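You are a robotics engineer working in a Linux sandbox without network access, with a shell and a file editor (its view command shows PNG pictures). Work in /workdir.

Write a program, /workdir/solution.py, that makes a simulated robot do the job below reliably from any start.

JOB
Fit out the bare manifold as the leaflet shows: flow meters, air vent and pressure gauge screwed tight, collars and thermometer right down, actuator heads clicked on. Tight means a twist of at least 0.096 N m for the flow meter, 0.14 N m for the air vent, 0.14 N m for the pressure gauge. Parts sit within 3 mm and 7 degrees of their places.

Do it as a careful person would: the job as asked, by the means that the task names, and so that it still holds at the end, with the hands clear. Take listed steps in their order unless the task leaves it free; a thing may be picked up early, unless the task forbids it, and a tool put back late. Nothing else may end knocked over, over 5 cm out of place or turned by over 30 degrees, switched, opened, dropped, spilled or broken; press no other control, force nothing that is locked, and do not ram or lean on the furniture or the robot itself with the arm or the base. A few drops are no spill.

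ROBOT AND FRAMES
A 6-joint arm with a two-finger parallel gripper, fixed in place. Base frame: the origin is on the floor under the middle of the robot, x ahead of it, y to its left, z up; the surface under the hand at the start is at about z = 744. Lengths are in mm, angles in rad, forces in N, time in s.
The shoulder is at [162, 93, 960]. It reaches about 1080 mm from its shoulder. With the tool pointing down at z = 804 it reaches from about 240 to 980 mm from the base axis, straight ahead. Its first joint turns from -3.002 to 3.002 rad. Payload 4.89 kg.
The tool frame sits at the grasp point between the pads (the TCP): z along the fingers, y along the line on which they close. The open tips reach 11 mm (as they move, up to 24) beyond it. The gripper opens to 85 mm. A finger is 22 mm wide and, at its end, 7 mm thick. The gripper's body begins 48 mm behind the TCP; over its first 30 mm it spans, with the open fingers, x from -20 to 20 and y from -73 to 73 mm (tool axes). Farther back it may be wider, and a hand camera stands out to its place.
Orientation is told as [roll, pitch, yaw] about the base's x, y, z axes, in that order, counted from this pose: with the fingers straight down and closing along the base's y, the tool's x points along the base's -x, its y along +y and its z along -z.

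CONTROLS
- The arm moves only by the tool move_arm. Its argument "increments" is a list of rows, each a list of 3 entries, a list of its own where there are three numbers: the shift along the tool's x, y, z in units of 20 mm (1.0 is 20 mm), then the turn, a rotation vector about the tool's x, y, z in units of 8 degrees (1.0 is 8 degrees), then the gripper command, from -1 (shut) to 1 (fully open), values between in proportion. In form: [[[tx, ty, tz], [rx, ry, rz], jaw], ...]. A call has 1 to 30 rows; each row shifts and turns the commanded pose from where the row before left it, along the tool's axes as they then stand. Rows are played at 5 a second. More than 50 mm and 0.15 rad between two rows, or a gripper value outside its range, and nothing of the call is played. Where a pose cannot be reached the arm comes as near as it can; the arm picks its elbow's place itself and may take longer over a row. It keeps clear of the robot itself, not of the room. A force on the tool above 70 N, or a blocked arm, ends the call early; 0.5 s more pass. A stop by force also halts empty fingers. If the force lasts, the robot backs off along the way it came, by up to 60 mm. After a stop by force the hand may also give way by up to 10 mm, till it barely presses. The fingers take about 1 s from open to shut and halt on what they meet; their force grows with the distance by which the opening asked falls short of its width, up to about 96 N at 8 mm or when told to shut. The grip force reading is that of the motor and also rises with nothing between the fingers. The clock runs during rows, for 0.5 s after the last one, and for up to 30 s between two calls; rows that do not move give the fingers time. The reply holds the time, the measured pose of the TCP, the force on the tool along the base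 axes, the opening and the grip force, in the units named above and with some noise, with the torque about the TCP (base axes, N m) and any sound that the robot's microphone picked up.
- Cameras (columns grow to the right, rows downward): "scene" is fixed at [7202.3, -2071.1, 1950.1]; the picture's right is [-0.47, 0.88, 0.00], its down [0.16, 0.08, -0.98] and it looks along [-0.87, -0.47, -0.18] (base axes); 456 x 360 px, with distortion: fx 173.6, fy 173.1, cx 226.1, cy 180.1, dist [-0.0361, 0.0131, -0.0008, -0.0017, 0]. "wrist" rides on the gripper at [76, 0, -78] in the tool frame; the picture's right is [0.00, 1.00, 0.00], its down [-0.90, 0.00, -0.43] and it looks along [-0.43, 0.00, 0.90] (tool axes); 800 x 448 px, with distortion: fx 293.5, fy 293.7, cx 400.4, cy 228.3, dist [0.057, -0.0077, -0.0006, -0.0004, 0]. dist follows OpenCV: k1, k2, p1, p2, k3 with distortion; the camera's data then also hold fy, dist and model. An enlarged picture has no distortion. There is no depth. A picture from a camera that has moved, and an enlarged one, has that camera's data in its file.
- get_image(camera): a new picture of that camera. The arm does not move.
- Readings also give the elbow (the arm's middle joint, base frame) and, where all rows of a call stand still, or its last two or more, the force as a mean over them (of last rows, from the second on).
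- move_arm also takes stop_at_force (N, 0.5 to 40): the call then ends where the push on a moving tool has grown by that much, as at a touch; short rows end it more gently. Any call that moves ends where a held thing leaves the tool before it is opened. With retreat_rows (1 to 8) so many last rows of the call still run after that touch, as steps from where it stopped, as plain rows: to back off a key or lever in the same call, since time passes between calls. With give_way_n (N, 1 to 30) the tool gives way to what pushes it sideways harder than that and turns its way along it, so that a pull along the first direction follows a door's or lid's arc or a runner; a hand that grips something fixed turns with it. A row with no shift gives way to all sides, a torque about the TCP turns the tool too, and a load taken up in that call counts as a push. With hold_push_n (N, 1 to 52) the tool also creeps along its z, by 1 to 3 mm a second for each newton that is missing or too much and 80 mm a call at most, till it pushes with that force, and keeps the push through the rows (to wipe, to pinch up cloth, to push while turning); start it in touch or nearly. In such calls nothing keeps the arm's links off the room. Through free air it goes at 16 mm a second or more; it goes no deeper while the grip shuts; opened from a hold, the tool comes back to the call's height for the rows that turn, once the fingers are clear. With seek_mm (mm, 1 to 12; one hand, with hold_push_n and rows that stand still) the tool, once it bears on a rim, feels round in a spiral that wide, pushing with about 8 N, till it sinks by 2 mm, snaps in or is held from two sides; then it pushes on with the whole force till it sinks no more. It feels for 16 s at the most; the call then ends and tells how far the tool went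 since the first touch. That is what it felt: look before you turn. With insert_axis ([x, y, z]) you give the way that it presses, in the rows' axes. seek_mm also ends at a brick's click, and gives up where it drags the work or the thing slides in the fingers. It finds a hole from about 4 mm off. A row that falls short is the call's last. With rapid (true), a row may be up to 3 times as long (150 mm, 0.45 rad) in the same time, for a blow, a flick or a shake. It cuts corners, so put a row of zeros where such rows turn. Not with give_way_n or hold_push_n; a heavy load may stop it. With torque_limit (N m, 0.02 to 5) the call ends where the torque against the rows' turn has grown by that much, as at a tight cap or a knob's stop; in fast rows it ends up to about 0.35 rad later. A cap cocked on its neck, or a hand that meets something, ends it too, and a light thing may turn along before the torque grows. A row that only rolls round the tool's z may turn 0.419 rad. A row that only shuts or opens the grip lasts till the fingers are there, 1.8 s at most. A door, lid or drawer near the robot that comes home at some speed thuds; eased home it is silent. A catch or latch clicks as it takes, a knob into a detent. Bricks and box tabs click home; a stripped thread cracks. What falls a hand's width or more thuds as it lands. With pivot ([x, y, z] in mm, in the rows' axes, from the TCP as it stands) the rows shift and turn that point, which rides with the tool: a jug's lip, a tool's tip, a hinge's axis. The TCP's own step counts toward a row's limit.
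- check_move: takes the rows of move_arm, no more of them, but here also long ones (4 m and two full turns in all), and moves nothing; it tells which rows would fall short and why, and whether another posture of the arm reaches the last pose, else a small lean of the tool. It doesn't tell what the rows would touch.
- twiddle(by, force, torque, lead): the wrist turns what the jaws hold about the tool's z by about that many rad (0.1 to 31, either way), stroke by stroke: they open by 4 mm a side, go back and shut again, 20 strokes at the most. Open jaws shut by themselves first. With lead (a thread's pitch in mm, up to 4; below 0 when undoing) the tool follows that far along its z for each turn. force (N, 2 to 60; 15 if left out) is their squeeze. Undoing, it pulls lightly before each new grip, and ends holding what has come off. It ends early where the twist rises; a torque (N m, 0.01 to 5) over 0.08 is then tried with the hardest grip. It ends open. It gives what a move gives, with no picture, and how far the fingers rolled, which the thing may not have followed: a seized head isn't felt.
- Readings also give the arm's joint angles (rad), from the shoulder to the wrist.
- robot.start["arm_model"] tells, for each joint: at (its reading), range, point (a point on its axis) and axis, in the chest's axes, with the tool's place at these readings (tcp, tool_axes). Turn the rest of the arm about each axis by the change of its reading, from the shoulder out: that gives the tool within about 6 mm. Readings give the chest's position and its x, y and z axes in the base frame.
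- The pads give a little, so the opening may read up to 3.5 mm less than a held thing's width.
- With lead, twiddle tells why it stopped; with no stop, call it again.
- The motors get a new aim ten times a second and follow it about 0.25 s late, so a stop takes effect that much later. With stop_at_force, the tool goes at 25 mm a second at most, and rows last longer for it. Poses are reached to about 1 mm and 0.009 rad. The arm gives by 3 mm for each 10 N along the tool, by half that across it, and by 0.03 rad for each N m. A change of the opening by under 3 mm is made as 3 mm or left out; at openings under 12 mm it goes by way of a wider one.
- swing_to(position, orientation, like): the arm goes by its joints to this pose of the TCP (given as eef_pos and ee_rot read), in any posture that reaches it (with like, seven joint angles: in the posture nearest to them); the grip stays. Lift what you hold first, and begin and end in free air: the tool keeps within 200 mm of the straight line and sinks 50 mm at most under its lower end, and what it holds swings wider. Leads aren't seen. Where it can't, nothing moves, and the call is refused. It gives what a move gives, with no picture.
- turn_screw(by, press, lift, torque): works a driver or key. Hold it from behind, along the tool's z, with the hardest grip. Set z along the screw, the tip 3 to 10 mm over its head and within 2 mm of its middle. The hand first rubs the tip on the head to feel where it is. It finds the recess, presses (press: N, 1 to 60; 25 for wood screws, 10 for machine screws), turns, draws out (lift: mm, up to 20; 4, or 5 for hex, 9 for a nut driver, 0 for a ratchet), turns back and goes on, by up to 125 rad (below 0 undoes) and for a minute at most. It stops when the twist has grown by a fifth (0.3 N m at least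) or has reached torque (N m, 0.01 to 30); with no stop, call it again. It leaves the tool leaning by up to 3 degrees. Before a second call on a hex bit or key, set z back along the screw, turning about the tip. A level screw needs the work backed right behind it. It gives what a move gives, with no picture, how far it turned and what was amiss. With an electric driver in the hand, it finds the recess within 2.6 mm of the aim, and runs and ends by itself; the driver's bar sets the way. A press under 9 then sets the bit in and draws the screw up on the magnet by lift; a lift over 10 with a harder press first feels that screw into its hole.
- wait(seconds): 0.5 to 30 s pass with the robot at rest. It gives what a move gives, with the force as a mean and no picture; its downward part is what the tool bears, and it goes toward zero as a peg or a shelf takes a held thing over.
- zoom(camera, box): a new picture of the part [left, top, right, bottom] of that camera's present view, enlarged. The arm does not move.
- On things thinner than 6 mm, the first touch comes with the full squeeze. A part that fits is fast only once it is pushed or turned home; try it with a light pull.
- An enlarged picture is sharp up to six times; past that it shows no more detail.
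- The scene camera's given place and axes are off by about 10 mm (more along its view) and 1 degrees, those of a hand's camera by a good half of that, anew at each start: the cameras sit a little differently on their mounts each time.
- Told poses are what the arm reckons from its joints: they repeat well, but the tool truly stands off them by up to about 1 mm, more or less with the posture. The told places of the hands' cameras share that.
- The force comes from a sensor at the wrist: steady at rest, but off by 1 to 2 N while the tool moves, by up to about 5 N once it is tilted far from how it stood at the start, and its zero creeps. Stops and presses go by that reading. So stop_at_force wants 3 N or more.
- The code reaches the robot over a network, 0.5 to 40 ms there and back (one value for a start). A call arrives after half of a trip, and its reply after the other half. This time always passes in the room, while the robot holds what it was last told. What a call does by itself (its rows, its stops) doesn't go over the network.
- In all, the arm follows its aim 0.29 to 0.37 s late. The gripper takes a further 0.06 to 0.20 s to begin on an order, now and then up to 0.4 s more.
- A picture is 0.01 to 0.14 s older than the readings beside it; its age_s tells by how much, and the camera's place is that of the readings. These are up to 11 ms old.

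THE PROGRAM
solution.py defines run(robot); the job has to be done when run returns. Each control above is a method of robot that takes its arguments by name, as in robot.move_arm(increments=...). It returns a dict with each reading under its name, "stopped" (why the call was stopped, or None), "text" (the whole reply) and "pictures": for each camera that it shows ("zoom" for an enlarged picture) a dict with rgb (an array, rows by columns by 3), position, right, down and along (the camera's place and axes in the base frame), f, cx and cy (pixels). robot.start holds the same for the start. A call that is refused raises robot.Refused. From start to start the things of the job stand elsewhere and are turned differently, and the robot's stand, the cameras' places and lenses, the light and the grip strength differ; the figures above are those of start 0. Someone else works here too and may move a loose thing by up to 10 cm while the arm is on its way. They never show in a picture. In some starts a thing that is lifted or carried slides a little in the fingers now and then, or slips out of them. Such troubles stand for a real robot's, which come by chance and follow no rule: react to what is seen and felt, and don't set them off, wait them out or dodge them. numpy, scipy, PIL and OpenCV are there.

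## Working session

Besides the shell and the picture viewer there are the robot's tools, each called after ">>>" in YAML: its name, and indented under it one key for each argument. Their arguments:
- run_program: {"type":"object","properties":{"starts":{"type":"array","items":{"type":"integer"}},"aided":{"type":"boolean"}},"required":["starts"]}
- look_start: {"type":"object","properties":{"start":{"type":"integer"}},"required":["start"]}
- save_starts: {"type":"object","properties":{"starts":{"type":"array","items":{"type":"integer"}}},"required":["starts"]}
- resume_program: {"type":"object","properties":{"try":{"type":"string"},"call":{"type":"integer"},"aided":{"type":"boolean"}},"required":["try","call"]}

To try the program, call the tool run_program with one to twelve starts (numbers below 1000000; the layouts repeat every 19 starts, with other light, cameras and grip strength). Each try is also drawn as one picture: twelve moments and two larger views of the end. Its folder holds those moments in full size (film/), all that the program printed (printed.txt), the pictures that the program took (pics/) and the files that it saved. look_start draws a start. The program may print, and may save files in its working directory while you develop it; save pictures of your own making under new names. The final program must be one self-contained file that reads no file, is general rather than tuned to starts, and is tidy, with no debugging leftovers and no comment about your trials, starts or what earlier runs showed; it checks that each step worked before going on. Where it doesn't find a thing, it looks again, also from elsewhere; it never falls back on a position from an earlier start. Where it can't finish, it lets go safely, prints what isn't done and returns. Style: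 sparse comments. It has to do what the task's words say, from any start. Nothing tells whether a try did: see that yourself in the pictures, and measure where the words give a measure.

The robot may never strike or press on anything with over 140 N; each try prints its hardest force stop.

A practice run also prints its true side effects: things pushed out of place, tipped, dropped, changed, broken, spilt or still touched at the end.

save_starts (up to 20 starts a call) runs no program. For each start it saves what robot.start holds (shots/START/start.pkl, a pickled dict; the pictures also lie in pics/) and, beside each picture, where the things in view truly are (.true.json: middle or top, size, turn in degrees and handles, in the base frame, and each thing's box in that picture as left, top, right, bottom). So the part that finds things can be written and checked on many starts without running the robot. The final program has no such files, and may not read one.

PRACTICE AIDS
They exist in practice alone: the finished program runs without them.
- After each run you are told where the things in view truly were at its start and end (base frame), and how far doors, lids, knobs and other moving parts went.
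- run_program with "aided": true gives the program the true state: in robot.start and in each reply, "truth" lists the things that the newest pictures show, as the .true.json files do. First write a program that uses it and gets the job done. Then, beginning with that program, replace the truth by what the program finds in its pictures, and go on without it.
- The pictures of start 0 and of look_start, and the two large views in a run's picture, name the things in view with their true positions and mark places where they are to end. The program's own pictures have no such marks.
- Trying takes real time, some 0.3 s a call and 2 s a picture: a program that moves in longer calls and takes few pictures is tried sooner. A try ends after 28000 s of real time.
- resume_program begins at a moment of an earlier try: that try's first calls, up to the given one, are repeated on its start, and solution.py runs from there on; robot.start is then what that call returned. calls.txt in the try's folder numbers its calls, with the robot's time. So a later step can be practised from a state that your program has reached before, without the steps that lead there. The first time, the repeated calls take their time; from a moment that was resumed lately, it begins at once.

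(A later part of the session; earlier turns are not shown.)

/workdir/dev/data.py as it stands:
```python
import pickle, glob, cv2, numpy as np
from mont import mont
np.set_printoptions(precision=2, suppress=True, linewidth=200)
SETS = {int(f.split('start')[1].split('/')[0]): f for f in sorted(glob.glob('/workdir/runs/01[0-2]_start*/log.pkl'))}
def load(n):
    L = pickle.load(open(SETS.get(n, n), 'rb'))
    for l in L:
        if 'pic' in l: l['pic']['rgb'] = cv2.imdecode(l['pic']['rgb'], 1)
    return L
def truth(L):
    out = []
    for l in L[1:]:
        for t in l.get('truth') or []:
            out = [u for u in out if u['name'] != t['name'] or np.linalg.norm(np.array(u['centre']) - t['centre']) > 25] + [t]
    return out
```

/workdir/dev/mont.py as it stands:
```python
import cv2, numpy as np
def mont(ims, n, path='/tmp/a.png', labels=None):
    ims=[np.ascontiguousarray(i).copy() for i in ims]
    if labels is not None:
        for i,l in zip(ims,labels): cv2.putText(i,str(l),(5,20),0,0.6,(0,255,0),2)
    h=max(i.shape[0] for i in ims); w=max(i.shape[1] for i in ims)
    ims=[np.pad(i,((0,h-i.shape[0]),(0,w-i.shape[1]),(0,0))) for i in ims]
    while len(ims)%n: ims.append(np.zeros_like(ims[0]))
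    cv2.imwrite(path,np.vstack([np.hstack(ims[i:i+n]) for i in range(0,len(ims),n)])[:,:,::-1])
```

View /workdir/runs/013_start21/film.png

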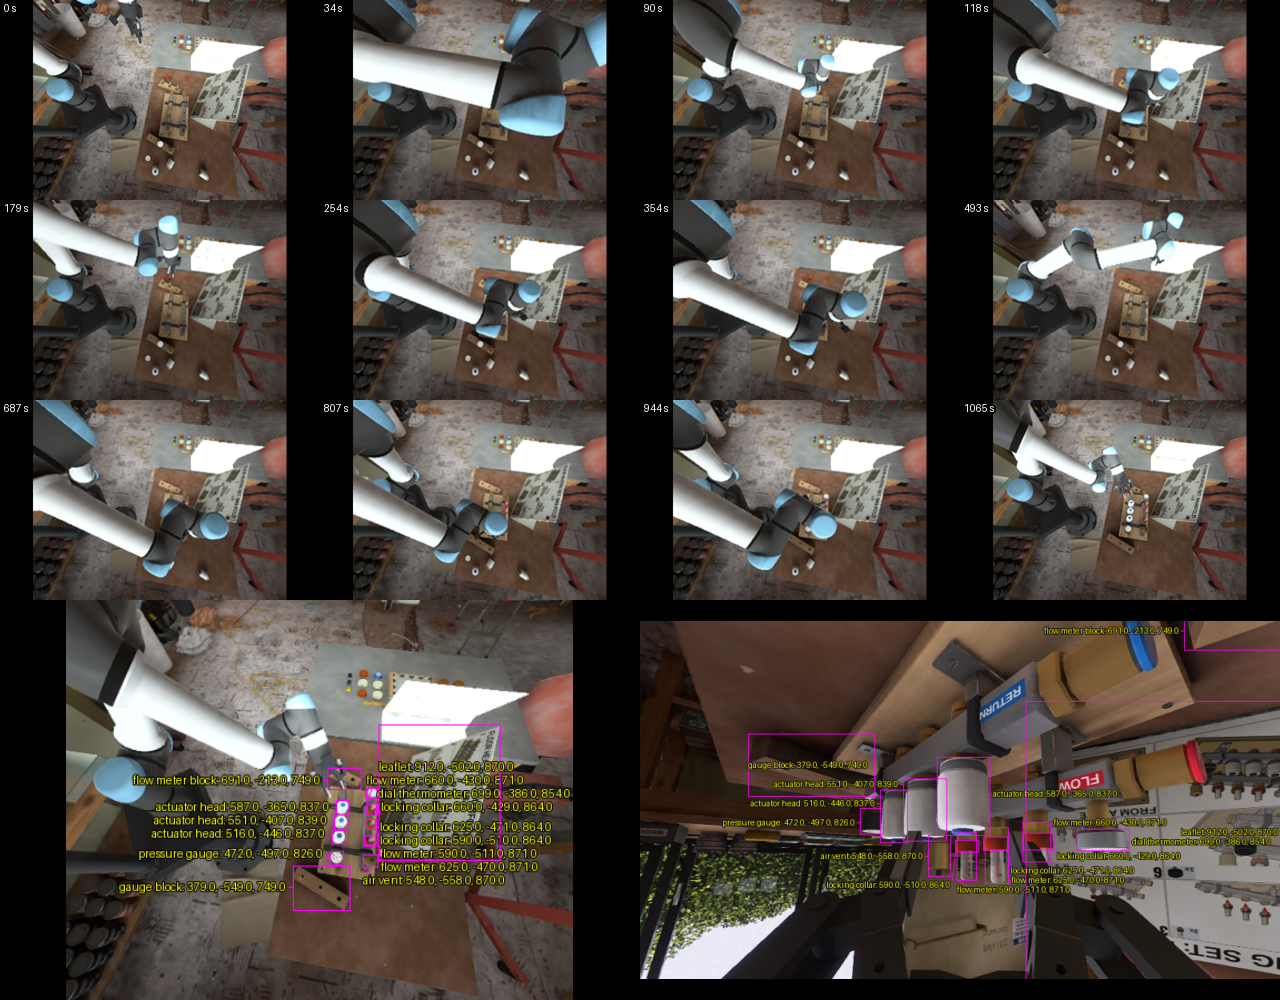

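```bash
cd /workdir && cut -c1-175 runs/013_start21/log.txt | sed -n '160,632p' | grep -v -E "pic [0-9]|gap 3[2]\.[0-9] 0|> (look_at|seen_over|bring|inspect|pick)|< (look_at|bring)" | awk '/fit_part \[collar 0/{p=1} /fit_part \[collar 1/{p=0} /fit_part \[air/{p=1} p||/stopped|seen_over|find_in_hand/' | sed -e 's/stopped in row/SIR/; s/the force on the tool changed.*/force/; s/  */ /g'
```

```text
 178 320.5 mv 18 torque=0.21 [624.9, -470.0, 883.3] q6 -2.29 F [ 0.6 -0.2 -0.1] Tz -0.16 gap 20.1 30 SIR 4: the torque grew by the amount asked; the commande
 182 326.2 < seen_over 0.27 cpu 0.0
 201 354.7 < find_in_hand <meter [ 590. -511.1 894.2] lean 1 az -112 s0.45 err [-0. -0.1 0.2] tilt 0> cpu 0.1
 202 354.7 mv 16 stop_a=5 [590.0, -510.6, 891.6] q6 -2.62 F [-0.2 0.3 0.2] Tz 0.02 gap 20.1 30 SIR 12: force
 203 357.8 mv 4 hold_p=9 seek_m=4 [588.7, -509.9, 888.8] q6 -2.63 F [ 1.7 -0.6 1.2] Tz 0.02 gap 20.1 30 the tool went since the first touch: [-1.0, 0.7, -0.1] stopped 
 256 475.6 mv 18 torque=0.21 [590.0, -510.6, 883.6] q6 -1.22 F [-0.5 0.3 0.1] Tz -0.16 gap 20.1 30 SIR 15: the torque grew by the amount asked; the command
 260 483.7 < seen_over 0.61 cpu 0.0
 260 483.7 > fit_part [collar 0]
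 262 483.7 mv 17 [896.9, -205.7, 900.6] q6 0.47 F [-0.7 -0.1 0.4] Tz 0.02 gap 27.1 0
 266 489.0 mv 11 [929.7, -192.5, 895.2] q6 -0.73 F [-0.7 0.2 0.1] Tz 0.02 gap 27.1 0
 268 493.0 < inspect [<collar [ 896. -206.5 741.3] lean 0 az -144 s0.80 err [-0. -0.5 0.3] tilt 0> [V31 V32]] cpu 0.3
 270 493.0 mv 8 [896.0, -206.9, 816.1] q6 0.09 F [-0.1 0.5 0.2] Tz 0.02 gap 47.2 0
 273 497.1 mv 15 stop_a=7 [896.3, -206.8, 760.0] q6 0.09 F [-0.4 0. 0.6] Tz 0.01 gap 47.2 0
 274 500.9 mv 1 [896.3, -206.8, 760.1] q6 0.09 F [-0.6 0.4 0.6] Tz 0.02 gap 30.4 17
 275 502.2 mv 6 [896.0, -206.4, 800.4] q6 0.09 F [-0.4 0.1 -0.3] Tz -0.01 gap 30.4 17
 277 504.1 mv 21 [660.0, -429.7, 951.6] q6 -0.75 F [-0.5 0.3 0.5] Tz 0.01 gap 30.4 17
 279 510.2 < find_in_hand <collar [ 660.5 -429.5 931.8] lean 2 az 177 s0.61 err [ 0.5 0.5 -0.2] tilt 0> cpu 0.2
 279 510.2 > enter 
 280 510.2 mv 15 stop_a=5 [660.4, -429.6, 899.0] q6 -0.75 F [-0.4 -0.2 -0.2] Tz 0.01 gap 30.4 18
 281 514.2 mv 11 stop_a=5 [660.5, -429.8, 883.3] q6 -0.75 F [-0.7 0.2 3.1] Tz 0.01 gap 30.4 18
 281 517.1 > push_home 
 282 517.1 mv 3 [660.4, -429.8, 883.3] q6 -0.75 F [-1.3 0.8 8.5] Tz 0.02 gap 30.4 18
 283 518.4 mv 2 [660.2, -429.6, 883.3] q6 -0.75 F [ 1.3 -1.1 3.9] Tz 0.01 gap 30.4 18
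 284 519.5 mv 1 [660.2, -429.7, 883.3] q6 -0.75 F [-0.1 -0.3 0. ] Tz 0.02 gap 37.6 0
 285 521.8 mv 6 [659.8, -429.4, 946.1] q6 -0.75 F [-0.3 0. -1. ] Tz -0.01 gap 37.6 0
 286 523.7 mv 2 [659.9, -429.3, 948.2] q6 -0.75 F [-0.3 -0.1 -0.8] Tz -0.01 gap 37.6 0
 288 525.8 < seen_over -0.73 cpu 0.0
 307 553.2 < find_in_hand <collar [ 624.8 -470.9 932.1] lean 1 az 89 s0.70 err [-0.2 -0.9 -0.9] tilt 0> cpu 0.1
 316 568.0 < seen_over 1.08 cpu 0.0
 335 596.0 < find_in_hand <collar [ 589.4 -510.2 933.2] lean 1 az 94 s0.72 err [ 0.4 -0.2 -0.8] tilt 0> cpu 0.1
 343 610.4 < seen_over -0.73 cpu 0.0
 343 610.4 > fit_part [air vent 3]
 345 610.4 mv 13 [413.3, -611.8, 945.5] q6 0.45 F [-0.2 0. -0.6] Tz 0.03 gap 38.0 0
 349 614.8 mv 11 [447.3, -627.7, 941.3] q6 -0.75 F [-0.1 0.2 -0.5] Tz 0.01 gap 38.0 0
 351 618.9 < inspect [<vent [ 412.6 -613.3 787.4] lean 0 az -156 s0.64 err [-0.4 -0.3 -0.6] tilt 0> [V46 V47]] cpu 0.3
 353 618.9 mv 8 [412.9, -613.1, 867.3] q6 0.00 F [ 0.3 0. -0.2] Tz 0.02 gap 50.2 0
 356 622.8 mv 15 stop_a=7 [413.0, -613.0, 812.8] q6 0.00 F [ 0.4 0.4 -0.1] Tz 0.03 gap 50.2 0
 357 626.6 mv 1 [413.0, -613.0, 812.8] q6 0.00 F [ 0.1 0.2 -0.2] Tz 0.03 gap 32.7 30
 358 628.1 mv 6 [412.9, -612.8, 852.8] q6 0.00 F [ 0. 0.4 -2.2] Tz 0.02 gap 32.7 30
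 360 630.0 mv 12 [548.2, -558.1, 919.1] q6 0.17 F [-0.1 -0.1 -1.6] Tz 0.03 gap 32.7 30
 362 634.2 < find_in_hand <vent [ 548.2 -558.1 893.8] lean 1 az -66 s0.57 err [ 0.2 -0.1 -1.2] tilt 1> cpu 0.2
 362 634.2 > enter 
 363 634.2 mv 16 stop_a=5 [547.6, -558.2, 900.0] q6 0.17 F [-0.3 -0.2 1.3] Tz 0.02 gap 32.7 30 SIR 13: force
 363 637.6 > screw_in 
 364 637.6 mv 1 [547.6, -558.2, 900.0] q6 0.17 F [0.1 0. 1.1] Tz 0.01 gap 45.9 0
 365 638.9 mv 2 [548.5, -558.8, 899.9] q6 0.17 F [ 0.1 -0.2 1.2] Tz 0.03 gap 45.9 0
 366 640.0 mv 1 [547.9, -558.9, 900.2] q6 0.17 F [-1.5 -2.6 0.9] Tz 0.02 gap 32.7 30
 367 641.4 mv 6 torque=0.31 [547.0, -558.6, 899.7] q6 2.27 F [-4.9 -0.1 0.9] Tz 0.04 gap 32.7 30
 368 643.3 mv 1 [546.9, -558.6, 899.7] q6 2.27 F [ 0. -0.1 0.7] Tz 0.02 gap 45.9 0
 369 645.0 mv 18 [548.7, -558.0, 899.6] q6 0.18 F [ 0.1 -0.1 0.9] Tz 0.02 gap 45.9 0
 370 649.3 mv 1 [547.8, -558.6, 899.8] q6 0.18 F [-2.8 -0.8 1.1] Tz 0.02 gap 33.3 30
 371 651.4 mv 6 torque=0.31 [547.8, -558.7, 899.3] q6 2.27 F [-2.7 1.6 1.5] Tz 0.04 gap 33.3 30
 372 653.3 mv 1 [548.5, -558.9, 899.2] q6 2.28 F [-0.1 0.1 0.9] Tz 0.01 gap 45.9 0
 373 654.4 mv 18 [548.6, -558.4, 899.1] q6 0.17 F [-0.2 -0.2 0.5] Tz 0.01 gap 45.9 0
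 374 658.7 mv 1 [547.7, -558.9, 899.3] q6 0.17 F [-2.5 -0.7 1. ] Tz -0.01 gap 33.3 30
 375 660.2 mv 6 torque=0.31 [547.2, -558.4, 898.8] q6 2.27 F [-4.7 -0.1 0.4] Tz 0.04 gap 33.3 30
 376 662.1 mv 1 [547.2, -558.4, 898.9] q6 2.27 F [ 0.1 -0.2 0.5] Tz 0.01 gap 45.9 0
 377 663.7 mv 18 [548.2, -558.6, 898.6] q6 0.18 F [ 0.1 -0.4 0.8] Tz 0.01 gap 45.9 0
 378 668.0 mv 1 [547.6, -558.8, 898.8] q6 0.18 F [-2.2 -1. 1.2] Tz 0.0 gap 32.7 30
 379 669.7 mv 6 torque=0.31 [547.4, -558.5, 898.3] q6 2.27 F [-4.7 0. 0.7] Tz 0.04 gap 32.7 30
 380 671.6 mv 1 [547.3, -558.6, 898.3] q6 2.27 F [0. 0. 0.8] Tz 0.01 gap 45.9 0
 381 673.4 mv 18 [548.4, -558.4, 898.5] q6 0.18 F [-0.3 0. 0.6] Tz 0.02 gap 45.9 0
 382 677.7 mv 1 [547.7, -558.7, 898.6] q6 0.18 F [-2.4 -0.6 1.3] Tz 0.02 gap 33.3 30
 383 679.0 mv 6 torque=0.31 [547.2, -558.3, 898.1] q6 2.27 F [-4.7 0.3 2.2] Tz 0.04 gap 33.3 30
 384 680.9 mv 1 [547.2, -558.3, 898.2] q6 2.27 F [ 0.2 -0.1 0.5] Tz 0.01 gap 45.9 0
 385 682.6 mv 18 [548.4, -558.5, 897.3] q6 0.17 F [0.1 0. 0.5] Tz 0.01 gap 45.9 0
 386 687.0 mv 1 [547.9, -558.8, 897.4] q6 0.17 F [-2.2 -0.9 1.3] Tz 0.01 gap 33.3 30
 387 688.3 mv 6 torque=0.31 [547.5, -558.4, 896.9] q6 2.27 F [-4.7 -0.2 0.9] Tz 0.05 gap 33.3 29
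 388 690.2 mv 1 [547.4, -558.4, 896.9] q6 2.27 F [0.2 0.1 0.9] Tz 0.02 gap 45.9 0
 389 691.9 mv 18 [548.5, -558.4, 896.8] q6 0.18 F [-0.1 -0.2 0.7] Tz 0.01 gap 45.9 0
 390 696.2 mv 1 [547.6, -558.8, 897.5] q6 0.18 F [-2.6 -0.6 0.9] Tz 0.0 gap 32.7 30
 391 697.8 mv 9 torque=0.31 [547.2, -558.4, 897.0] q6 2.27 F [-4.2 -0.1 0.5] Tz 0.05 gap 32.7 30
 392 700.3 mv 1 [547.2, -558.4, 897.0] q6 2.27 F [ 0.1 -0.3 0.6] Tz 0.02 gap 45.9 0
 393 702.0 mv 18 [548.8, -558.2, 896.8] q6 0.17 F [-0.1 -0.1 0.9] Tz 0.02 gap 45.9 0
 394 706.3 mv 1 [547.8, -558.7, 897.1] q6 0.17 F [-2.8 -0.5 1.4] Tz 0.02 gap 33.3 30
 395 707.9 mv 21 torque=0.31 [547.6, -558.6, 896.6] q6 2.27 F [-4.2 0. 0.8] Tz 0.05 gap 33.3 30
 396 712.8 mv 1 [547.6, -558.6, 896.6] q6 2.27 F [0.2 0.2 0.8] Tz 0.02 gap 45.9 0
 397 714.3 mv 18 [548.6, -558.5, 896.6] q6 0.17 F [ 0. -0.1 1. ] Tz 0.01 gap 45.9 0
 398 718.6 mv 1 [547.9, -558.9, 896.8] q6 0.17 F [-2.4 -0.7 1.4] Tz 0.01 gap 33.3 30
 399 720.0 mv 21 torque=0.31 [547.4, -558.4, 896.3] q6 2.27 F [-4.4 -0.2 0.7] Tz 0.04 gap 33.3 30
 400 724.9 mv 1 [547.2, -558.5, 896.2] q6 2.27 F [ 0.1 -0.2 0.5] Tz 0.01 gap 45.9 0
 401 726.6 mv 18 [548.1, -558.5, 896.3] q6 0.17 F [ 0.2 -0.1 0.4] Tz 0.01 gap 45.9 0
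 402 730.9 mv 1 [547.7, -558.6, 896.6] q6 0.17 F [-2.4 -0.8 0.7] Tz 0.0 gap 32.7 30
 403 732.4 mv 21 torque=0.31 [547.3, -558.3, 896.0] q6 2.26 F [-4.7 -0.2 1.3] Tz 0.15 gap 32.7 30
 404 737.4 mv 1 [547.2, -558.4, 896.0] q6 2.26 F [0.3 0.1 0.7] Tz 0.03 gap 45.9 0
 405 738.9 mv 18 [548.3, -558.5, 896.8] q6 0.17 F [-0.1 -0.1 0.6] Tz 0.02 gap 45.9 0
 406 743.2 mv 2 [547.9, -558.1, 895.0] q6 0.18 F [-0.2 0.1 0.7] Tz 0.03 gap 45.9 0
 407 744.3 mv 1 [547.6, -558.2, 895.1] q6 0.18 F [-1.8 -0.9 1.1] Tz 0.02 gap 33.3 30
 408 745.8 mv 21 torque=0.31 [547.7, -558.2, 895.0] q6 0.51 F [0.1 0.2 1. ] Tz -0.22 gap 33.3 30 SIR 4: the torque grew by the amount asked; the commanded p
 409 747.9 mv 1 [547.7, -558.2, 895.0] q6 0.50 F [ 0.2 -0.1 0.8] Tz 0.02 gap 39.9 0
 410 749.2 mv 6 [548.0, -558.2, 959.9] q6 0.50 F [ 0.1 -0.3 0.5] Tz 0.01 gap 39.9 0
 412 752.2 < seen_over -0.04 cpu 0.0
 412 752.2 > fit_part [pressure gauge 4]
 414 752.2 mv 6 [380.1, -548.4, 931.6] q6 0.42 F [-0.1 -0.1 1.1] Tz 0.03 gap 39.9 0
 418 755.2 mv 11 [412.9, -564.5, 926.6] q6 -0.77 F [-0.2 0. 0.8] Tz 0.01 gap 39.9 0
 420 759.2 < inspect [<gauge [ 378.8 -549.3 773.6] lean 0 az 144 s0.77 err [-0.2 -0.3 -0.4] tilt 0> [V51 V52]] cpu 0.6
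 422 759.2 mv 8 [378.8, -549.4, 851.1] q6 -0.03 F [ 0.3 -0.1 1.1] Tz 0.03 gap 56.8 0
 425 763.4 mv 15 stop_a=7 [378.5, -549.6, 796.5] q6 -0.03 F [-0.1 -0.2 1.2] Tz 0.03 gap 56.8 0
 426 767.1 mv 1 [378.5, -549.6, 796.6] q6 -0.03 F [-0.3 -0.2 1.4] Tz 0.03 gap 40.3 30
 427 768.6 mv 6 [378.6, -549.5, 835.9] q6 -0.03 F [ 0. 0.1 -0.2] Tz 0.01 gap 40.3 30
 429 770.6 mv 29 [471.9, -497.2, 872.8] q6 -2.79 F [-0.5 -0.1 0.4] Tz 0.01 gap 40.3 30
 431 778.2 < find_in_hand <gauge [ 471.9 -496.2 849.3] lean 1 az -71 s0.75 err [-0.1 0.8 -0.7] tilt 0> cpu 0.2
 433 778.2 mv 2 [472.1, -497.0, 873.7] q6 -2.79 F [-0.2 0.1 0.2] Tz 0.03 gap 40.3 30
 435 780.6 < find_in_hand <gauge [ 471.9 -496.2 849.7] lean 0 az 1 s0.76 err [-0.1 0.8 -1.3] tilt 1> cpu 0.1
 435 780.6 > enter 
 436 780.6 mv 16 stop_a=5 [472.0, -497.2, 857.0] q6 -2.79 F [0. 0.7 1. ] Tz 0.01 gap 40.3 30 SIR 13: force
 437 783.9 mv 4 hold_p=9 seek_m=4 [471.6, -496.4, 854.3] q6 -2.79 F [ 1.6 -0.7 1.4] Tz 0.02 gap 40.3 30 the tool went since the first touch: [-0.1, 0.2, 0.0] stopped i
 437 790.7 > screw_in 
 438 790.7 mv 1 [471.6, -496.4, 854.3] q6 -2.79 F [-0.1 -0.1 1.2] Tz 0.02 gap 53.1 0
 439 792.0 mv 2 [471.7, -496.9, 853.2] q6 -2.79 F [0. 0. 0.9] Tz 0.02 gap 53.1 0
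 440 793.1 mv 1 [471.7, -496.9, 853.3] q6 -2.80 F [-0.1 0.2 0.9] Tz 0.03 gap 40.3 29
 441 795.1 mv 14 torque=0.31 [471.5, -496.9, 851.9] q6 2.79 F [0.5 0.2 1.1] Tz 0.05 gap 40.3 30
 442 798.6 mv 1 [471.5, -496.9, 851.9] q6 2.79 F [0.1 0. 0.9] Tz 0.02 gap 53.1 0
 443 800.0 mv 30 [471.7, -496.8, 851.8] q6 -1.10 F [0.1 0. 0.5] Tz 0.01 gap 53.1 0
 444 806.7 mv 14 [471.8, -496.8, 851.7] q6 -2.79 F [0.2 0.1 0.5] Tz 0.02 gap 53.1 0
 445 810.2 mv 1 [471.6, -496.8, 851.9] q6 -2.79 F [0.2 0.3 0.7] Tz 0.0 gap 40.9 30
 446 811.8 mv 14 torque=0.31 [471.3, -496.8, 850.7] q6 2.79 F [ 0.3 -0.2 1.3] Tz 0.04 gap 40.9 30
 447 815.3 mv 1 [471.3, -496.8, 850.6] q6 2.79 F [0.1 0.1 0.8] Tz 0.01 gap 52.5 0
 448 816.6 mv 30 [471.7, -496.7, 850.0] q6 -1.10 F [ 0. -0.1 0.5] Tz 0.02 gap 52.5 0
 449 823.3 mv 14 [471.9, -496.8, 850.1] q6 -2.79 F [0.1 0.2 0.8] Tz 0.01 gap 52.5 0
 450 826.8 mv 1 [471.7, -496.9, 850.3] q6 -2.79 F [0. 0.1 0.8] Tz 0.01 gap 40.9 30
 451 828.2 mv 30 torque=0.31 [471.5, -496.9, 849.2] q6 2.61 F [0.2 0.3 0.6] Tz 0.05 gap 40.9 30
 452 834.9 mv 2 torque=0.31 [471.5, -496.8, 849.1] q6 2.79 F [0.2 0.2 0.8] Tz 0.06 gap 40.9 30
 453 836.0 mv 1 [471.5, -496.7, 849.9] q6 2.79 F [-0.1 0. 0.5] Tz 0.02 gap 52.5 0
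 454 837.3 mv 30 [471.6, -496.5, 849.4] q6 -1.10 F [-0.1 0.1 0.7] Tz 0.02 gap 52.5 0
 455 844.0 mv 14 [471.8, -496.6, 849.5] q6 -2.79 F [-0.2 0. 0.3] Tz 0.02 gap 52.5 0
 456 847.6 mv 1 [471.6, -496.7, 849.6] q6 -2.79 F [-0.1 0. 0.4] Tz 0.02 gap 40.9 30
 457 850.0 mv 30 torque=0.31 [471.8, -497.1, 848.9] q6 0.21 F [0.2 0. 0.9] Tz 0.05 gap 40.9 30
 458 856.9 mv 26 torque=0.31 [471.7, -496.9, 848.6] q6 1.72 F [0. 0.4 0.9] Tz -0.23 gap 40.9 30 SIR 16: the torque grew by the amount asked; the commanded 
 459 860.9 mv 1 [471.7, -497.2, 848.9] q6 1.70 F [ 0.2 -0.1 0.7] Tz 0.02 gap 48.5 0
 460 862.0 mv 6 [471.5, -496.9, 913.8] q6 1.70 F [-0.1 0.2 0.3] Tz 0.0 gap 48.5 0
 462 864.9 < seen_over 0.88 cpu 0.0
 462 864.9 > fit_part [thermometer 5]
 464 864.9 mv 9 [266.2, -577.3, 910.8] q6 0.42 F [0.3 0. 0.7] Tz 0.02 gap 48.5 0
 468 868.5 mv 11 [296.4, -599.6, 906.0] q6 -0.77 F [-0.4 0.3 0.7] Tz 0.01 gap 48.5 0
 470 872.5 < inspect [<thermometer [ 265.1 -579.2 752.4] lean 0 az 77 s0.75 err [ 0.1 -0.2 -0.6] tilt 0> [V57 V58]] cpu 0.6
 472 872.5 mv 8 [265.3, -579.6, 834.0] q6 -0.04 F [0.1 0. 0.6] Tz 0.01 gap 51.2 0
 475 876.7 mv 15 stop_a=7 [265.2, -579.0, 778.8] q6 -0.05 F [-0.1 -0.2 0.9] Tz 0.02 gap 51.2 0
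 476 880.5 mv 1 [265.2, -579.0, 779.0] q6 -0.05 F [-0.1 -0.1 1.3] Tz 0.02 gap 34.0 30
 477 881.8 mv 6 [265.2, -579.1, 819.0] q6 -0.05 F [ 0. 0. -0.2] Tz 0.01 gap 34.0 30
 479 883.7 mv 22 [699.3, -386.4, 918.0] q6 0.83 F [-0.3 0.1 0.2] Tz 0.01 gap 34.0 29
 481 889.9 < find_in_hand <thermometer [ 699. -385.4 892.8] lean 1 az -89 s0.72 err [-0. 0.6 1.8] tilt 0> cpu 0.1
 481 889.9 > enter 
 482 889.9 mv 23 stop_a=5 [699.3, -386.2, 880.7] q6 0.83 F [ 0.3 -0.2 1.2] Tz 0.03 gap 34.0 29 SIR 23: force
 482 895.4 > push_home 
 483 895.4 mv 3 [699.3, -386.2, 880.7] q6 0.83 F [-1.1 0.8 6.9] Tz 0.01 gap 34.0 30
 484 896.7 mv 4 [699.3, -386.1, 880.7] q6 0.83 F [-3.9 3.5 16.9] Tz 0.01 gap 34.0 29
 485 898.2 mv 4 [699.3, -386.1, 880.6] q6 0.83 F [-2. 2.6 25.1] Tz 0.04 gap 34.0 30
 486 899.8 mv 4 [699.5, -386.4, 877.0] q6 0.83 F [-2.6 2.1 27.9] Tz 0.06 gap 34.0 30
 487 901.3 mv 5 [699.1, -386.2, 877.0] q6 0.83 F [ 2.2 -0.7 12.7] Tz 0.02 gap 34.0 30
 488 903.0 mv 3 [699.1, -385.9, 877.0] q6 0.83 F [ 0.1 -1.4 7.6] Tz 0.01 gap 34.0 30
 489 904.3 mv 2 [699.1, -385.9, 877.0] q6 0.83 F [ 1.8 -0.8 4. ] Tz 0.03 gap 34.0 30
 490 905.4 mv 1 [697.9, -385.4, 874.9] q6 0.83 F [ 0.3 -0.2 0.8] Tz 0.03 gap 41.2 0
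 491 906.7 mv 6 [698.2, -385.4, 939.4] q6 0.83 F [ 0.5 -0.1 -0.1] Tz 0.01 gap 41.2 0
 493 909.7 < seen_over 1.09 cpu 0.0
 493 909.7 > fit_part [actuator head 7]
 495 909.7 mv 17 [522.0, -781.0, 957.4] q6 0.52 F [-0.5 -0.5 0.6] Tz 0.08 gap 41.2 0
 497 914.9 < inspect [<head [ 513.2 -848. 754.2] lean 90 az 116 s0.63 err [ 0.2 -0. 0.2] tilt 90> [V62]] cpu 0.3
 499 914.9 mv 7 [491.4, -801.2, 804.1] q6 -0.09 F [-1.2 -1.6 1. ] Tz 0.25 gap 56.1 0
 502 918.6 mv 15 stop_a=7 [508.2, -836.6, 765.4] q6 -0.08 F [-1.3 -1. 0.8] Tz 0.22 gap 56.1 0
 503 922.4 mv 1 [508.1, -836.6, 765.4] q6 -0.08 F [-1.2 -0.7 0.8] Tz 0.25 gap 39.9 30
 504 924.8 mv 6 [507.6, -836.2, 805.1] q6 -0.08 F [-1.2 -1.4 -0.6] Tz 0.23 gap 39.9 30
 506 926.7 mv 30 [554.4, -431.6, 974.5] q6 -1.42 F [-0.4 -1.6 0.4] Tz 0.03 gap 39.9 30
 507 933.5 mv 8 [558.3, -395.9, 872.8] q6 -1.54 F [-0.3 -1.3 0.7] Tz 0.03 gap 39.9 30
 509 936.9 < find_in_hand <head [ 549.5 -407.9 851.1] lean 4 az 55 s0.63 err [-2.5 -2.9 -8.9] tilt 1> cpu 0.2
 511 936.9 mv 30 [546.6, -412.7, 924.1] q6 0.47 F [ 0.7 0.4 -1.1] Tz -0.01 gap 39.9 30
 512 944.0 mv 10 [543.8, -415.9, 883.5] q6 0.92 F [ 0.7 0.4 -0.4] Tz 0.0 gap 39.9 29
 514 947.7 < find_in_hand <head [ 549. -408.5 869.6] lean 7 az 54 s0.65 err [-1. -0.5 -1.4] tilt 4> cpu 0.1
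 516 947.7 mv 30 [555.7, -400.2, 925.3] q6 -1.07 F [-0.1 -0.6 -0.2] Tz 0.04 gap 39.9 30
 517 954.7 mv 10 [557.7, -396.1, 873.8] q6 -1.51 F [-0.3 -1.2 1.1] Tz 0.04 gap 39.9 30
 519 958.5 < find_in_hand <head [ 550.5 -405.9 862.1] lean 3 az 54 s0.69 err [0.5 0.1 0.1] tilt 4> cpu 0.1
 521 958.5 mv 2 [558.6, -396.4, 873.8] q6 -1.54 F [-0.4 -1.1 0.6] Tz 0.06 gap 39.9 30
 523 960.8 < find_in_hand <head [ 549.9 -408.1 855.1] lean 4 az 55 s0.68 err [-2.1 -3.1 -5.9] tilt 1> cpu 0.1
 523 960.8 > enter 
 524 960.8 mv 11 stop_a=5 [559.0, -395.6, 860.9] q6 -1.55 F [-1.4 -3. 1.1] Tz 0.04 gap 39.9 30 SIR 10: force
 524 963.6 > push_home 
 525 963.6 mv 3 [558.7, -396.7, 859.9] q6 -1.56 F [-1.1 -1.6 4.1] Tz 0.02 gap 39.9 30
 526 964.9 mv 4 [557.5, -398.4, 855.9] q6 -1.56 F [-2.5 -1.8 5.5] Tz 0.05 gap 39.9 30
 527 966.4 mv 4 [557.3, -398.6, 851.9] q6 -1.57 F [ 2.1 3.8 10. ] Tz 0.04 gap 39.9 30
 528 967.9 mv 3 [557.5, -398.5, 851.8] q6 -1.56 F [-1.4 0.6 7.1] Tz 0.05 gap 39.9 30
 529 969.2 mv 2 [557.4, -398.5, 851.8] q6 -1.56 F [ 1.3 -1.3 4.3] Tz 0.06 gap 39.9 30
 530 970.3 mv 1 [557.4, -398.5, 851.8] q6 -1.56 F [0.2 0.1 0.9] Tz 0.04 gap 46.9 0
 531 971.9 mv 6 [582.6, -362.6, 897.8] q6 -1.47 F [-0.2 0.1 0.3] Tz 0.05 gap 46.9 0
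 532 973.8 mv 2 [583.6, -363.3, 900.0] q6 -1.47 F [-0.1 0.2 0.3] Tz 0.05 gap 46.9 0
 534 975.9 < seen_over 5.05 cpu 0.0
 534 975.9 > fit_part [actuator head 8]
 536 975.9 mv 30 [271.4, -663.0, 918.7] q6 0.44 F [0.3 0.8 0.1] Tz 0.04 gap 46.9 0
 540 983.8 mv 11 [301.1, -685.5, 914.8] q6 -0.75 F [ 0.4 1.4 -0.3] Tz 0.01 gap 46.9 0
 542 987.8 < inspect [<head [ 270.5 -663.7 760.7] lean 0 az 127 s0.72 err [-0.5 0.3 -0.3] tilt 0> [V69 V70]] cpu 0.5
 544 987.8 mv 8 [270.5, -663.5, 831.7] q6 -0.01 F [ 0.9 0.7 -0.3] Tz 0.02 gap 56.1 0
 547 992.0 mv 15 stop_a=7 [270.4, -663.9, 777.0] q6 -0.01 F [0.9 1.1 0. ] Tz 0.02 gap 56.1 0
 548 995.8 mv 1 [270.4, -663.8, 777.0] q6 -0.01 F [0.9 1.3 0. ] Tz 0.02 gap 39.6 29
 549 997.8 mv 6 [270.6, -663.2, 817.2] q6 -0.01 F [ 0.5 1. -2.4] Tz 0.0 gap 39.6 29
 551 999.7 mv 20 [515.7, -446.5, 877.4] q6 0.78 F [ 0.5 1.1 -1.5] Tz 0.01 gap 39.6 29
 553 1005.5 < find_in_hand <head [ 516.1 -446.4 860.1] lean 0 az 79 s0.75 err [ 0.1 -0.4 -0.9] tilt 0> cpu 0.2
 553 1005.5 > enter 
 554 1005.5 mv 15 stop_a=5 [516.1, -446.6, 858.6] q6 0.78 F [ 0.3 -0.7 -1.1] Tz 0.01 gap 39.6 28 SIR 13: force
 554 1008.8 > push_home 
 555 1008.8 mv 3 [516.1, -446.6, 858.5] q6 0.78 F [-1.2 1.2 7.5] Tz 0.02 gap 39.6 29
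 556 1010.2 mv 3 [516.1, -446.5, 855.3] q6 0.78 F [-1.7 2.2 10.1] Tz 0.03 gap 39.6 29
 557 1011.5 mv 4 [516.2, -446.4, 853.3] q6 0.78 F [-1.8 4.6 23.3] Tz 0.0 gap 39.6 30 heard: snap
 558 1013.0 mv 4 [516.1, -446.3, 853.3] q6 0.78 F [-1.1 -2. 8.1] Tz 0.0 gap 39.6 29
 559 1014.5 mv 2 [516.1, -446.3, 853.3] q6 0.78 F [ 1.4 -0.3 4.5] Tz 0.05 gap 39.6 29
 560 1015.6 mv 1 [516.1, -446.4, 853.3] q6 0.78 F [-0.4 -0.2 1.4] Tz 0.01 gap 46.9 0
 561 1017.2 mv 6 [515.2, -445.7, 916.1] q6 0.78 F [-0.3 -0.3 0.7] Tz 0.0 gap 46.9 0
 562 1019.1 mv 2 [515.8, -446.2, 918.1] q6 0.78 F [-0.4 -0.3 0.8] Tz 0.0 gap 46.9 0
 564 1021.2 < seen_over -0.24 cpu 0.0
 564 1021.2 > fit_part [actuator head 6]
 566 1021.2 mv 8 [371.2, -685.0, 912.8] q6 0.46 F [-0.4 0. 1.1] Tz 0.02 gap 46.9 0
 570 1024.6 mv 11 [402.3, -702.9, 908.0] q6 -0.74 F [0.2 0.1 1.4] Tz 0.0 gap 46.9 0
 572 1028.6 < inspect [<head [ 369.2 -685.2 753.9] lean 89 az 24 s0.76 err [ 0.2 -0.2 -0.1] tilt 90> [V74 V75]] cpu 0.4
 574 1028.6 mv 12 [411.6, -666.8, 808.7] q6 -1.45 F [ 0.1 -0.7 2.4] Tz 0.01 gap 56.8 0
 577 1033.5 mv 15 stop_a=7 [378.4, -681.5, 765.3] q6 -1.50 F [ 0.3 -0.5 2. ] Tz 0.01 gap 56.8 0
 578 1037.3 mv 1 [378.6, -681.5, 765.6] q6 -1.50 F [ 0.6 -0.5 2.2] Tz 0.0 gap 39.9 29
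 579 1039.5 mv 6 [378.1, -681.6, 805.4] q6 -1.50 F [-0.2 -0.6 0.4] Tz 0.0 gap 39.9 29
 581 1041.4 mv 30 [587.2, -352.9, 871.2] q6 0.85 F [-1.2 -1.8 1.3] Tz 0.17 gap 39.9 29
 582 1048.2 mv 1 [587.2, -353.0, 871.2] q6 0.85 F [-1.1 -1.8 1.2] Tz 0.15 gap 39.9 29
 584 1050.2 < find_in_hand <head [ 586.8 -365. 860.5] lean 0 az 111 s0.73 err [-0.2 -1. -0.5] tilt 0> cpu 0.2
 584 1050.2 > enter 
 585 1050.2 mv 15 stop_a=5 [587.4, -354.0, 851.9] q6 0.84 F [ 1. -0.2 -1.6] Tz 0.19 gap 39.9 29 SIR 14: force
 585 1053.7 > push_home 
 586 1053.7 mv 3 [587.4, -354.0, 851.8] q6 0.85 F [0. 0.6 4.7] Tz 0.2 gap 39.9 29
 587 1055.0 mv 3 [587.3, -354.0, 849.4] q6 0.85 F [0.8 2.5 7.4] Tz 0.18 gap 39.9 30
 588 1056.4 mv 4 [587.5, -354.0, 847.5] q6 0.85 F [-0.9 6.9 15.6] Tz 0.16 gap 39.9 29 heard: snap
 589 1057.9 mv 3 [587.5, -354.0, 847.5] q6 0.84 F [1.3 2.9 6.2] Tz 0.16 gap 39.9 30
 590 1059.2 mv 1 [587.5, -354.0, 847.6] q6 0.84 F [-0.2 0.2 1. ] Tz 0.2 gap 47.2 0
 591 1060.9 mv 6 [588.0, -304.5, 885.5] q6 0.94 F [ 0. -0.2 0.5] Tz 0.16 gap 47.2 0
 592 1062.8 mv 2 [589.4, -304.1, 889.5] q6 0.94 F [-0.1 -0.3 0.8] Tz 0.16 gap 47.2 0
 594 1065.0 < seen_over 0.05 cpu 0.0
```

```bash
cd /workdir && ls runs; for d in runs/00*; do echo $d $(grep -o -i -E "grasp_force[^0-9]*[0-9.]+|grip [0-9.]+|gf [0-9.]+" $d/printed.txt | grep -o -E "[0-9.]+$" | sort -n | tail -1); done; head -c 600 runs/013_start21/calls.txt; ls runs/013_start21 shots/21 2>/dev/null; python - <<'E'
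import pickle,glob
for f in sorted(glob.glob('shots/*/start.pkl'))[:2]:
    d=pickle.load(open(f,'rb')); print(f,[k for k in d]); print(d['text'][:1500])
E
```

```text
002_start1
003_start3
005_start0
006_start0
007_start0
008_start0
009_start6
010_start19
010_start20
010_start21
011_start22
011_start23
011_start24
011_start25
011_start26
011_start27
011_start28
011_start29
011_start30
011_start31
011_start32
011_start33
012_start14
012_start34
012_start35
012_start36
012_start37
012_start4
013_start21
runs/002_start1
runs/003_start3 0.1
runs/005_start0
runs/006_start0 0.0
runs/007_start0
runs/008_start0
runs/009_start6
1 0.0 s check_move
2 1.1 s move_arm
3 2.2 s wait
4 2.2 s get_image
5 2.8 s check_move
6 5.7 s move_arm
7 6.8 s move_arm
8 7.8 s wait
9 7.9 s get_image
10 7.9 s check_move
11 10.4 s move_arm
12 11.4 s wait
13 11.4 s get_image
14 11.5 s check_move
15 14.0 s move_arm
16 15.0 s wait
17 15.0 s get_image
18 15.1 s check_move
19 17.4 s move_arm
20 18.4 s wait
21 18.4 s get_image
22 18.4 s check_move
23 20.6 s move_arm
24 21.6 s wait
25 21.6 s get_image
26 21.6 s check_move
27 23.8 s move_arm
28 24.8 s wait
29 24.8 s get_image
30 24.8 s check_move
31 26.8 s move_arm
32 27.8 s wait
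33 27.8 s get_image
runs/013_start21:
cal.pkl
calls.txt
film
film.png
log.pkl
log.txt
pics
printed.txt
solution.py

shots/21:
pics
start.pkl
shots/0/start.pkl ['stopped', 'text', 'clock', 'eef_pos', 'ee_rot', 'contact_force', 'torque', 'finger_gap', 'grasp_force', 'joint angles', 'elbow', 'chest position', 'chest axes', 'pictures', 'arm_model']
clock: 0.0
eef_pos: [488.6, -273.1, 1095.1]
ee_rot: [0.0, -0.001, 0.002]
contact_force: [0.0, 0.0, 0.0]
torque: [0.0, 0.0, 0.0]
finger_gap: 85.2
grasp_force: 0.2
joint angles: [-0.834, 0.002, 0.0, 1.691, 1.693, 1.569, -0.836]
elbow: [66.0, 3.9, 1385.0]
chest position: [-0.1, 0.2, 959.9]
chest axes: [[1.0, 0.0004, 0.0], [-0.0004, 1.0, 0.0], [0.0, 0.0, 1.0]]
shots/1/start.pkl ['stopped', 'text', 'clock', 'eef_pos', 'ee_rot', 'contact_force', 'torque', 'finger_gap', 'grasp_force', 'joint angles', 'elbow', 'chest position', 'chest axes', 'pictures', 'arm_model']
clock: 0.0
eef_pos: [277.3, -446.5, 1052.4]
ee_rot: [0.0, 0.0, 0.0]
contact_force: [0.0, 0.0, 0.0]
torque: [0.0, 0.0, 0.0]
finger_gap: 85.3
grasp_force: 0.1
joint angles: [-1.391, -0.009, 0.0, 1.812, 1.805, 1.571, -1.391]
elbow: [65.8, 4.9, 1385.1]
chest position: [-0.0, -0.0, 960.2]
chest axes: [[1.0, 0.0, 0.0], [0.0, 1.0, 0.0], [0.0, 0.0, 1.0]]grep: runs/002_start1/printed.txt: No such file or directory
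```

```bash
cd /workdir && cat dev/lib.py; sed -n 1,12p runs/009*/printed.txt | cut -c1-200
```

```text
import glob
import os
if os.path.exists("/tmp/a.png"): os.remove("/tmp/a.png")
from data import *
exec(compile(''.join(open(f).read() for f in sorted(glob.glob('/workdir/src/[a-y]_*.py'))), '/tmp/all.py', 'exec'))
open('/tmp/all.py','w').write(''.join(open(f).read() for f in sorted(glob.glob('/workdir/src/[a-y]_*.py'))))
def mkview(l, cam):
    return View(l['pic'], cam, l['p'] + box_corners(hand_boxes(l.get('gap', 85))[:8]) @ l['R'].T)
def draw(view, bodies, crop=None, size=None, mask=False):
    im = view.rgb.copy()
    if mask: im[view.blind > 0, 1] = 160
    M = np.float32([[1, 0, 0], [0, 1, 0]])
    if crop is not None:
        c = view.project(crop[0]); k = size / 2 / (crop[1] * view.focal[0] / length(crop[0] - view.place))
        M = np.float32([[-k, 0, size / 2 + k * c[0]], [0, -k, size / 2 + k * c[1]]])
        im = cv2.warpAffine(im, M, (size, size), flags=cv2.INTER_CUBIC)
    for b in bodies:
        P, T, w = b.seen_from(view)[:3]
        for q, ww in zip(view.project(P) @ M[:, :2].T + M[:, 2], w):
            cv2.circle(im, tuple(np.round(q * 8).astype(int)), 5, (0, 255, 255) if ww > .45 else (255, 0, 255), -1, cv2.LINE_AA, 3)
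    return im
NAMES={'flow meter':METER,'locking collar':COLLAR,'air vent':VENT,'pressure gauge':GAUGE,'dial thermometer':THERMOMETER,'actuator head':HEAD}
SHORT={METER:'M',COLLAR:'C',VENT:'V',GAUGE:'G',THERMOMETER:'T',HEAD:'H'}
def setup(n):
    L=load(n); r=pickle.load(open('/workdir/dev/cal.pkl','rb'))[n]; cam=Camera(); cam.__dict__.update(r['cam']); return L,cam,r
def mkscene(r):
    return Scene([Body(sh,r['o']+r['s']*r['A']@pl,UP,r['s']) for sh,*pl in MOUTHS],r['pts'])
[200, -420, 860] {'stopped': None, 'text': "would fall short: row 7, 8 (row 7: the arm would meet the robot's body; short by 11.0 mm and 0.07 rad; no clear posture reaches the last pose from here; it 
[170, -560, 860] {'stopped': None, 'text': "would fall short: row 7 (row 7: the arm would meet the robot's body; short by 30.0 mm and 0.14 rad; no clear posture reaches the last pose from here; it doe
[41, -527, 770] {'stopped': None, 'text': 'every row is in reach', 'every row is in reach': '', 'pictures': {}}
[41, -527, 770] {'stopped': None, 'text': "would fall short: row 7, 8 (row 7: the arm would meet the robot's body; short by 22.0 mm and 0.07 rad; no clear posture reaches the last pose from here; it d
[41, -527, 770] {'stopped': None, 'text': "would fall short: row 6, 7, 8 (row 6: the arm would meet the robot's body; short by 28.0 mm and 0.087 rad; no clear posture reaches the last pose from here; 
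[41, -527, 770] {'stopped': None, 'text': 'every row is in reach', 'every row is in reach': '', 'pictures': {}}
[41, -527, 770] {'stopped': None, 'text': 'every row is in reach', 'every row is in reach': '', 'pictures': {}}
[953, -234, 775] {'stopped': None, 'text': 'every row is in reach', 'every row is in reach': '', 'pictures': {}}
[953, -234, 775] {'stopped': None, 'text': 'every row is in reach', 'every row is in reach': '', 'pictures': {}}
[300, -300, 860] {'stopped': None, 'text': "would fall short: row 6, 7 (row 6: the arm would meet the robot's body; short by 29.0 mm and 0.157 rad; no clear posture reaches the last pose from here; it
[0, -400, 900] {'stopped': None, 'text': "would fall short: row 6, 7 (row 6: the arm would meet the robot's body; short by 30.0 mm and 0.07 rad; no clear posture reaches the last pose from here; it do
[-100, -500, 900] {'stopped': None, 'text': "would fall short: row 8, 9 (row 8: the arm would meet the robot's body; short by 40.0 mm and 0.07 rad; no clear posture reaches the last pose from here; it
```

```bash
cd /workdir && for d in runs/00[5-8]*; do echo == $d; sed -n '5,9p' $d/printed.txt | cut -c1-200; done; grep -n "def grip\|jaw" runs/008*/solution.py | head -20; cat dev/data.py | head -60
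```

```text
== runs/005_start0
cal err [ 0.079  0.531 -0.477] [0.001 0.002 0.002] [-0.899, -0.288, 0.0, 2.066, 2.124, 1.532, -0.105]
cal err [ 0.08  -0.283  0.985] [-0.002 -0.002 -0.   ] [-0.632, 0.038, 0.0, 1.688, 1.847, 1.806, 1.098]
cal err [ 0.126 -0.259 -0.615] [ 0.    -0.002  0.001] [-1.124, -0.072, 0.0, 1.789, 1.791, 1.318, -1.286]
man err [-0.413  0.423 -0.212] [-0.001  0.001 -0.005] [-0.85, 0.394, 0.0, 1.33, 1.55, 1.58, -0.066]
man err [ 0.297  0.213 -0.394] [0.    0.002 0.002] [-0.878, -0.065, 0.0, 1.995, 2.19, 1.546, -0.087]
== runs/006_start0
still t 5.8 [569.6, -131.6, 872.9] [-0.004, 0.003, -1.157] F [0.2, 0.0, 0.1] T [0.02, 0.04, 0.02] gap 45.2 0.1 q6 0.648 ['mean force: [0.13, -0.11, 0.2]']
still t 6.6 [569.6, -131.6, 872.8] [-0.004, 0.003, -1.157] F [0.1, -0.1, 0.1] T [0.03, 0.02, 0.02] gap 45.2 0.0 q6 0.648 ['mean force: [0.09, -0.1, 0.22]']
still t 7.4 [569.6, -131.6, 872.9] [-0.004, 0.003, -1.157] F [0.3, 0.0, 0.4] T [0.0, 0.05, 0.02] gap 45.2 0.6 q6 0.648 ['mean force: [0.11, -0.12, 0.21]']
x+.3 t 8.2 [569.6, -131.6, 872.9] [-0.004, 0.003, -1.157] F [0.1, -0.3, 0.1] T [0.07, 0.03, 0.01] gap 45.2 0.1 q6 0.648 []
x+.3 t 9.1 [570.5, -130.8, 872.8] [-0.004, 0.003, -1.157] F [0.3, 0.1, 0.1] T [0.01, 0.06, 0.0] gap 45.2 0.1 q6 0.649 []
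== runs/007_start0
regrip t 35.0 [538.8, -402.6, 885.5] [0.0, 0.0, 1.309] F [1.4, -0.2, 0.4] T [-0.02, -0.02, 0.01] gap 24.1 30.4 q6 -2.224 ['mean force: [0.59, -0.04, 0.27]']
roll 8.38 t 42.1 [537.8, -403.5, 884.2] [0.002, -0.002, -2.882] F [-2.0, -1.6, 0.4] T [-0.02, -0.03, 0.02] gap 24.1 30.4 q6 1.965 []
regrip t 47.4 [538.6, -403.1, 885.7] [0.0, -0.002, 1.311] F [0.4, -0.2, 0.1] T [0.04, 0.05, -0.02] gap 24.1 35.1 q6 -2.227 ['mean force: [0.45, 0.0, 0.24]']
roll 12.57 t 57.6 [537.9, -403.4, 884.6] [0.002, -0.002, -2.883] F [-1.6, -1.8, 0.5] T [0.01, 0.01, 0.0] gap 24.1 35.2 q6 1.967 []
regrip t 63.7 [538.4, -403.0, 885.5] [-0.002, -0.002, 1.308] F [0.5, 0.6, 0.3] T [-0.08, 0.07, 0.01] gap 24.1 35.9 q6 -2.224 ['mean force: [0.58, 0.33, 0.42]']
== runs/008_start0
down t 14.8 [569.9, -131.8, 800.0] [0.0, 0.0, -1.154] F [0.4, -0.1, 0.4] T [0.02, 0.06, -0.01] gap 43.9 0.2 q6 0.644 []
shut t 16.6 [569.9, -131.7, 799.6] [0.0, 0.0, -1.154] F [0.1, 0.0, 0.4] T [0.0, 0.01, 0.0] gap 24.1 34.9 q6 0.644 ['mean force: [0.18, 0.0, 0.33]']
in t 25.7 [538.8, -402.6, 884.7] [0.002, 0.002, 1.304] F [0.0, 0.3, 0.5] T [0.07, 0.02, 0.0] gap 24.1 35.0 q6 -2.218 ["stopped in row 8: the force on the tool changed by as much as was asked; the comm
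roll t 28.3 [537.9, -403.5, 883.6] [0.002, -0.003, -2.885] F [-3.4, -0.5, 0.8] T [0.12, 0.09, 0.03] gap 24.1 35.0 q6 1.97 []
open t 29.5 [539.0, -403.9, 883.7] [0.0, 0.005, -2.885] F [0.0, 0.5, 0.5] T [-0.08, 0.02, 0.0] gap 36.0 0.0 q6 1.969 ['mean force: [-0.86, 0.03, 0.29]']
12:        s.r = robot; s.last = robot.start; s.jaw = 1.; s.cp = s.p; s.cR = s.R
24:            out.append([(Ri.T @ (p - p0) / n / 20).tolist(), (w / n / np.radians(8)).tolist(), s.jaw])
69:def jaw(a, mm, n=3):
70:    a.jaw = float(np.clip(mm / 42.5 - 1, -1, 1))
71:    a.last = a.r.move_arm(increments=[[[0, 0, 0], [0, 0, 0], a.jaw]] * n)
80:    a.last = a.r.move_arm(increments=[[[0, 0, 0], [0, 0, 0], a.jaw]] * n, **kw)
85:    a.last = a.r.move_arm(increments=[[[0, 0, dz / n / 20], [0, 0, ang / n / d(8)], a.jaw]] * n, **kw)
88:    R = down(d(yaw)); a.jaw = J(w + 20)
91:    show('shut', jaw(a, w - 4, 1))
98:        show('open', jaw(a, w + 12, 1)); show('back', roll(a, -d(240), 10)); show('regrip', jaw(a, w - 4, 1))
101:    show('open', jaw(a, w + 20, 1)); a.sync(); a.go(a.cp + Z * 80); a.go(a.cp, down(d(-45)))
103:    R = down(d(yaw)) if R is None else R; a.jaw = J(w + 20)
106:    show('shut', jaw(a, w - 4, 1)); snap(a)
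111:    jaw(a, 0, 1)
118:    show('open', jaw(a, w + 12, 1)); a.sync(); a.go(np.r_[a.cp[:2], 970]); snap(a, (280, 100, 520, 320))
import pickle, glob, cv2, numpy as np
from mont import mont
np.set_printoptions(precision=2, suppress=True, linewidth=200)
SETS = {int(f.split('start')[1].split('/')[0]): f for f in sorted(glob.glob('/workdir/runs/01[0-2]_start*/log.pkl'))}
def load(n):
    L = pickle.load(open(SETS.get(n, n), 'rb'))
    for l in L:
        if 'pic' in l: l['pic']['rgb'] = cv2.imdecode(l['pic']['rgb'], 1)
    return L
def truth(L):
    out = []
    for l in L[1:]:
        for t in l.get('truth') or []:
            out = [u for u in out if u['name'] != t['name'] or np.linalg.norm(np.array(u['centre']) - t['centre']) > 25] + [t]
    return out
```

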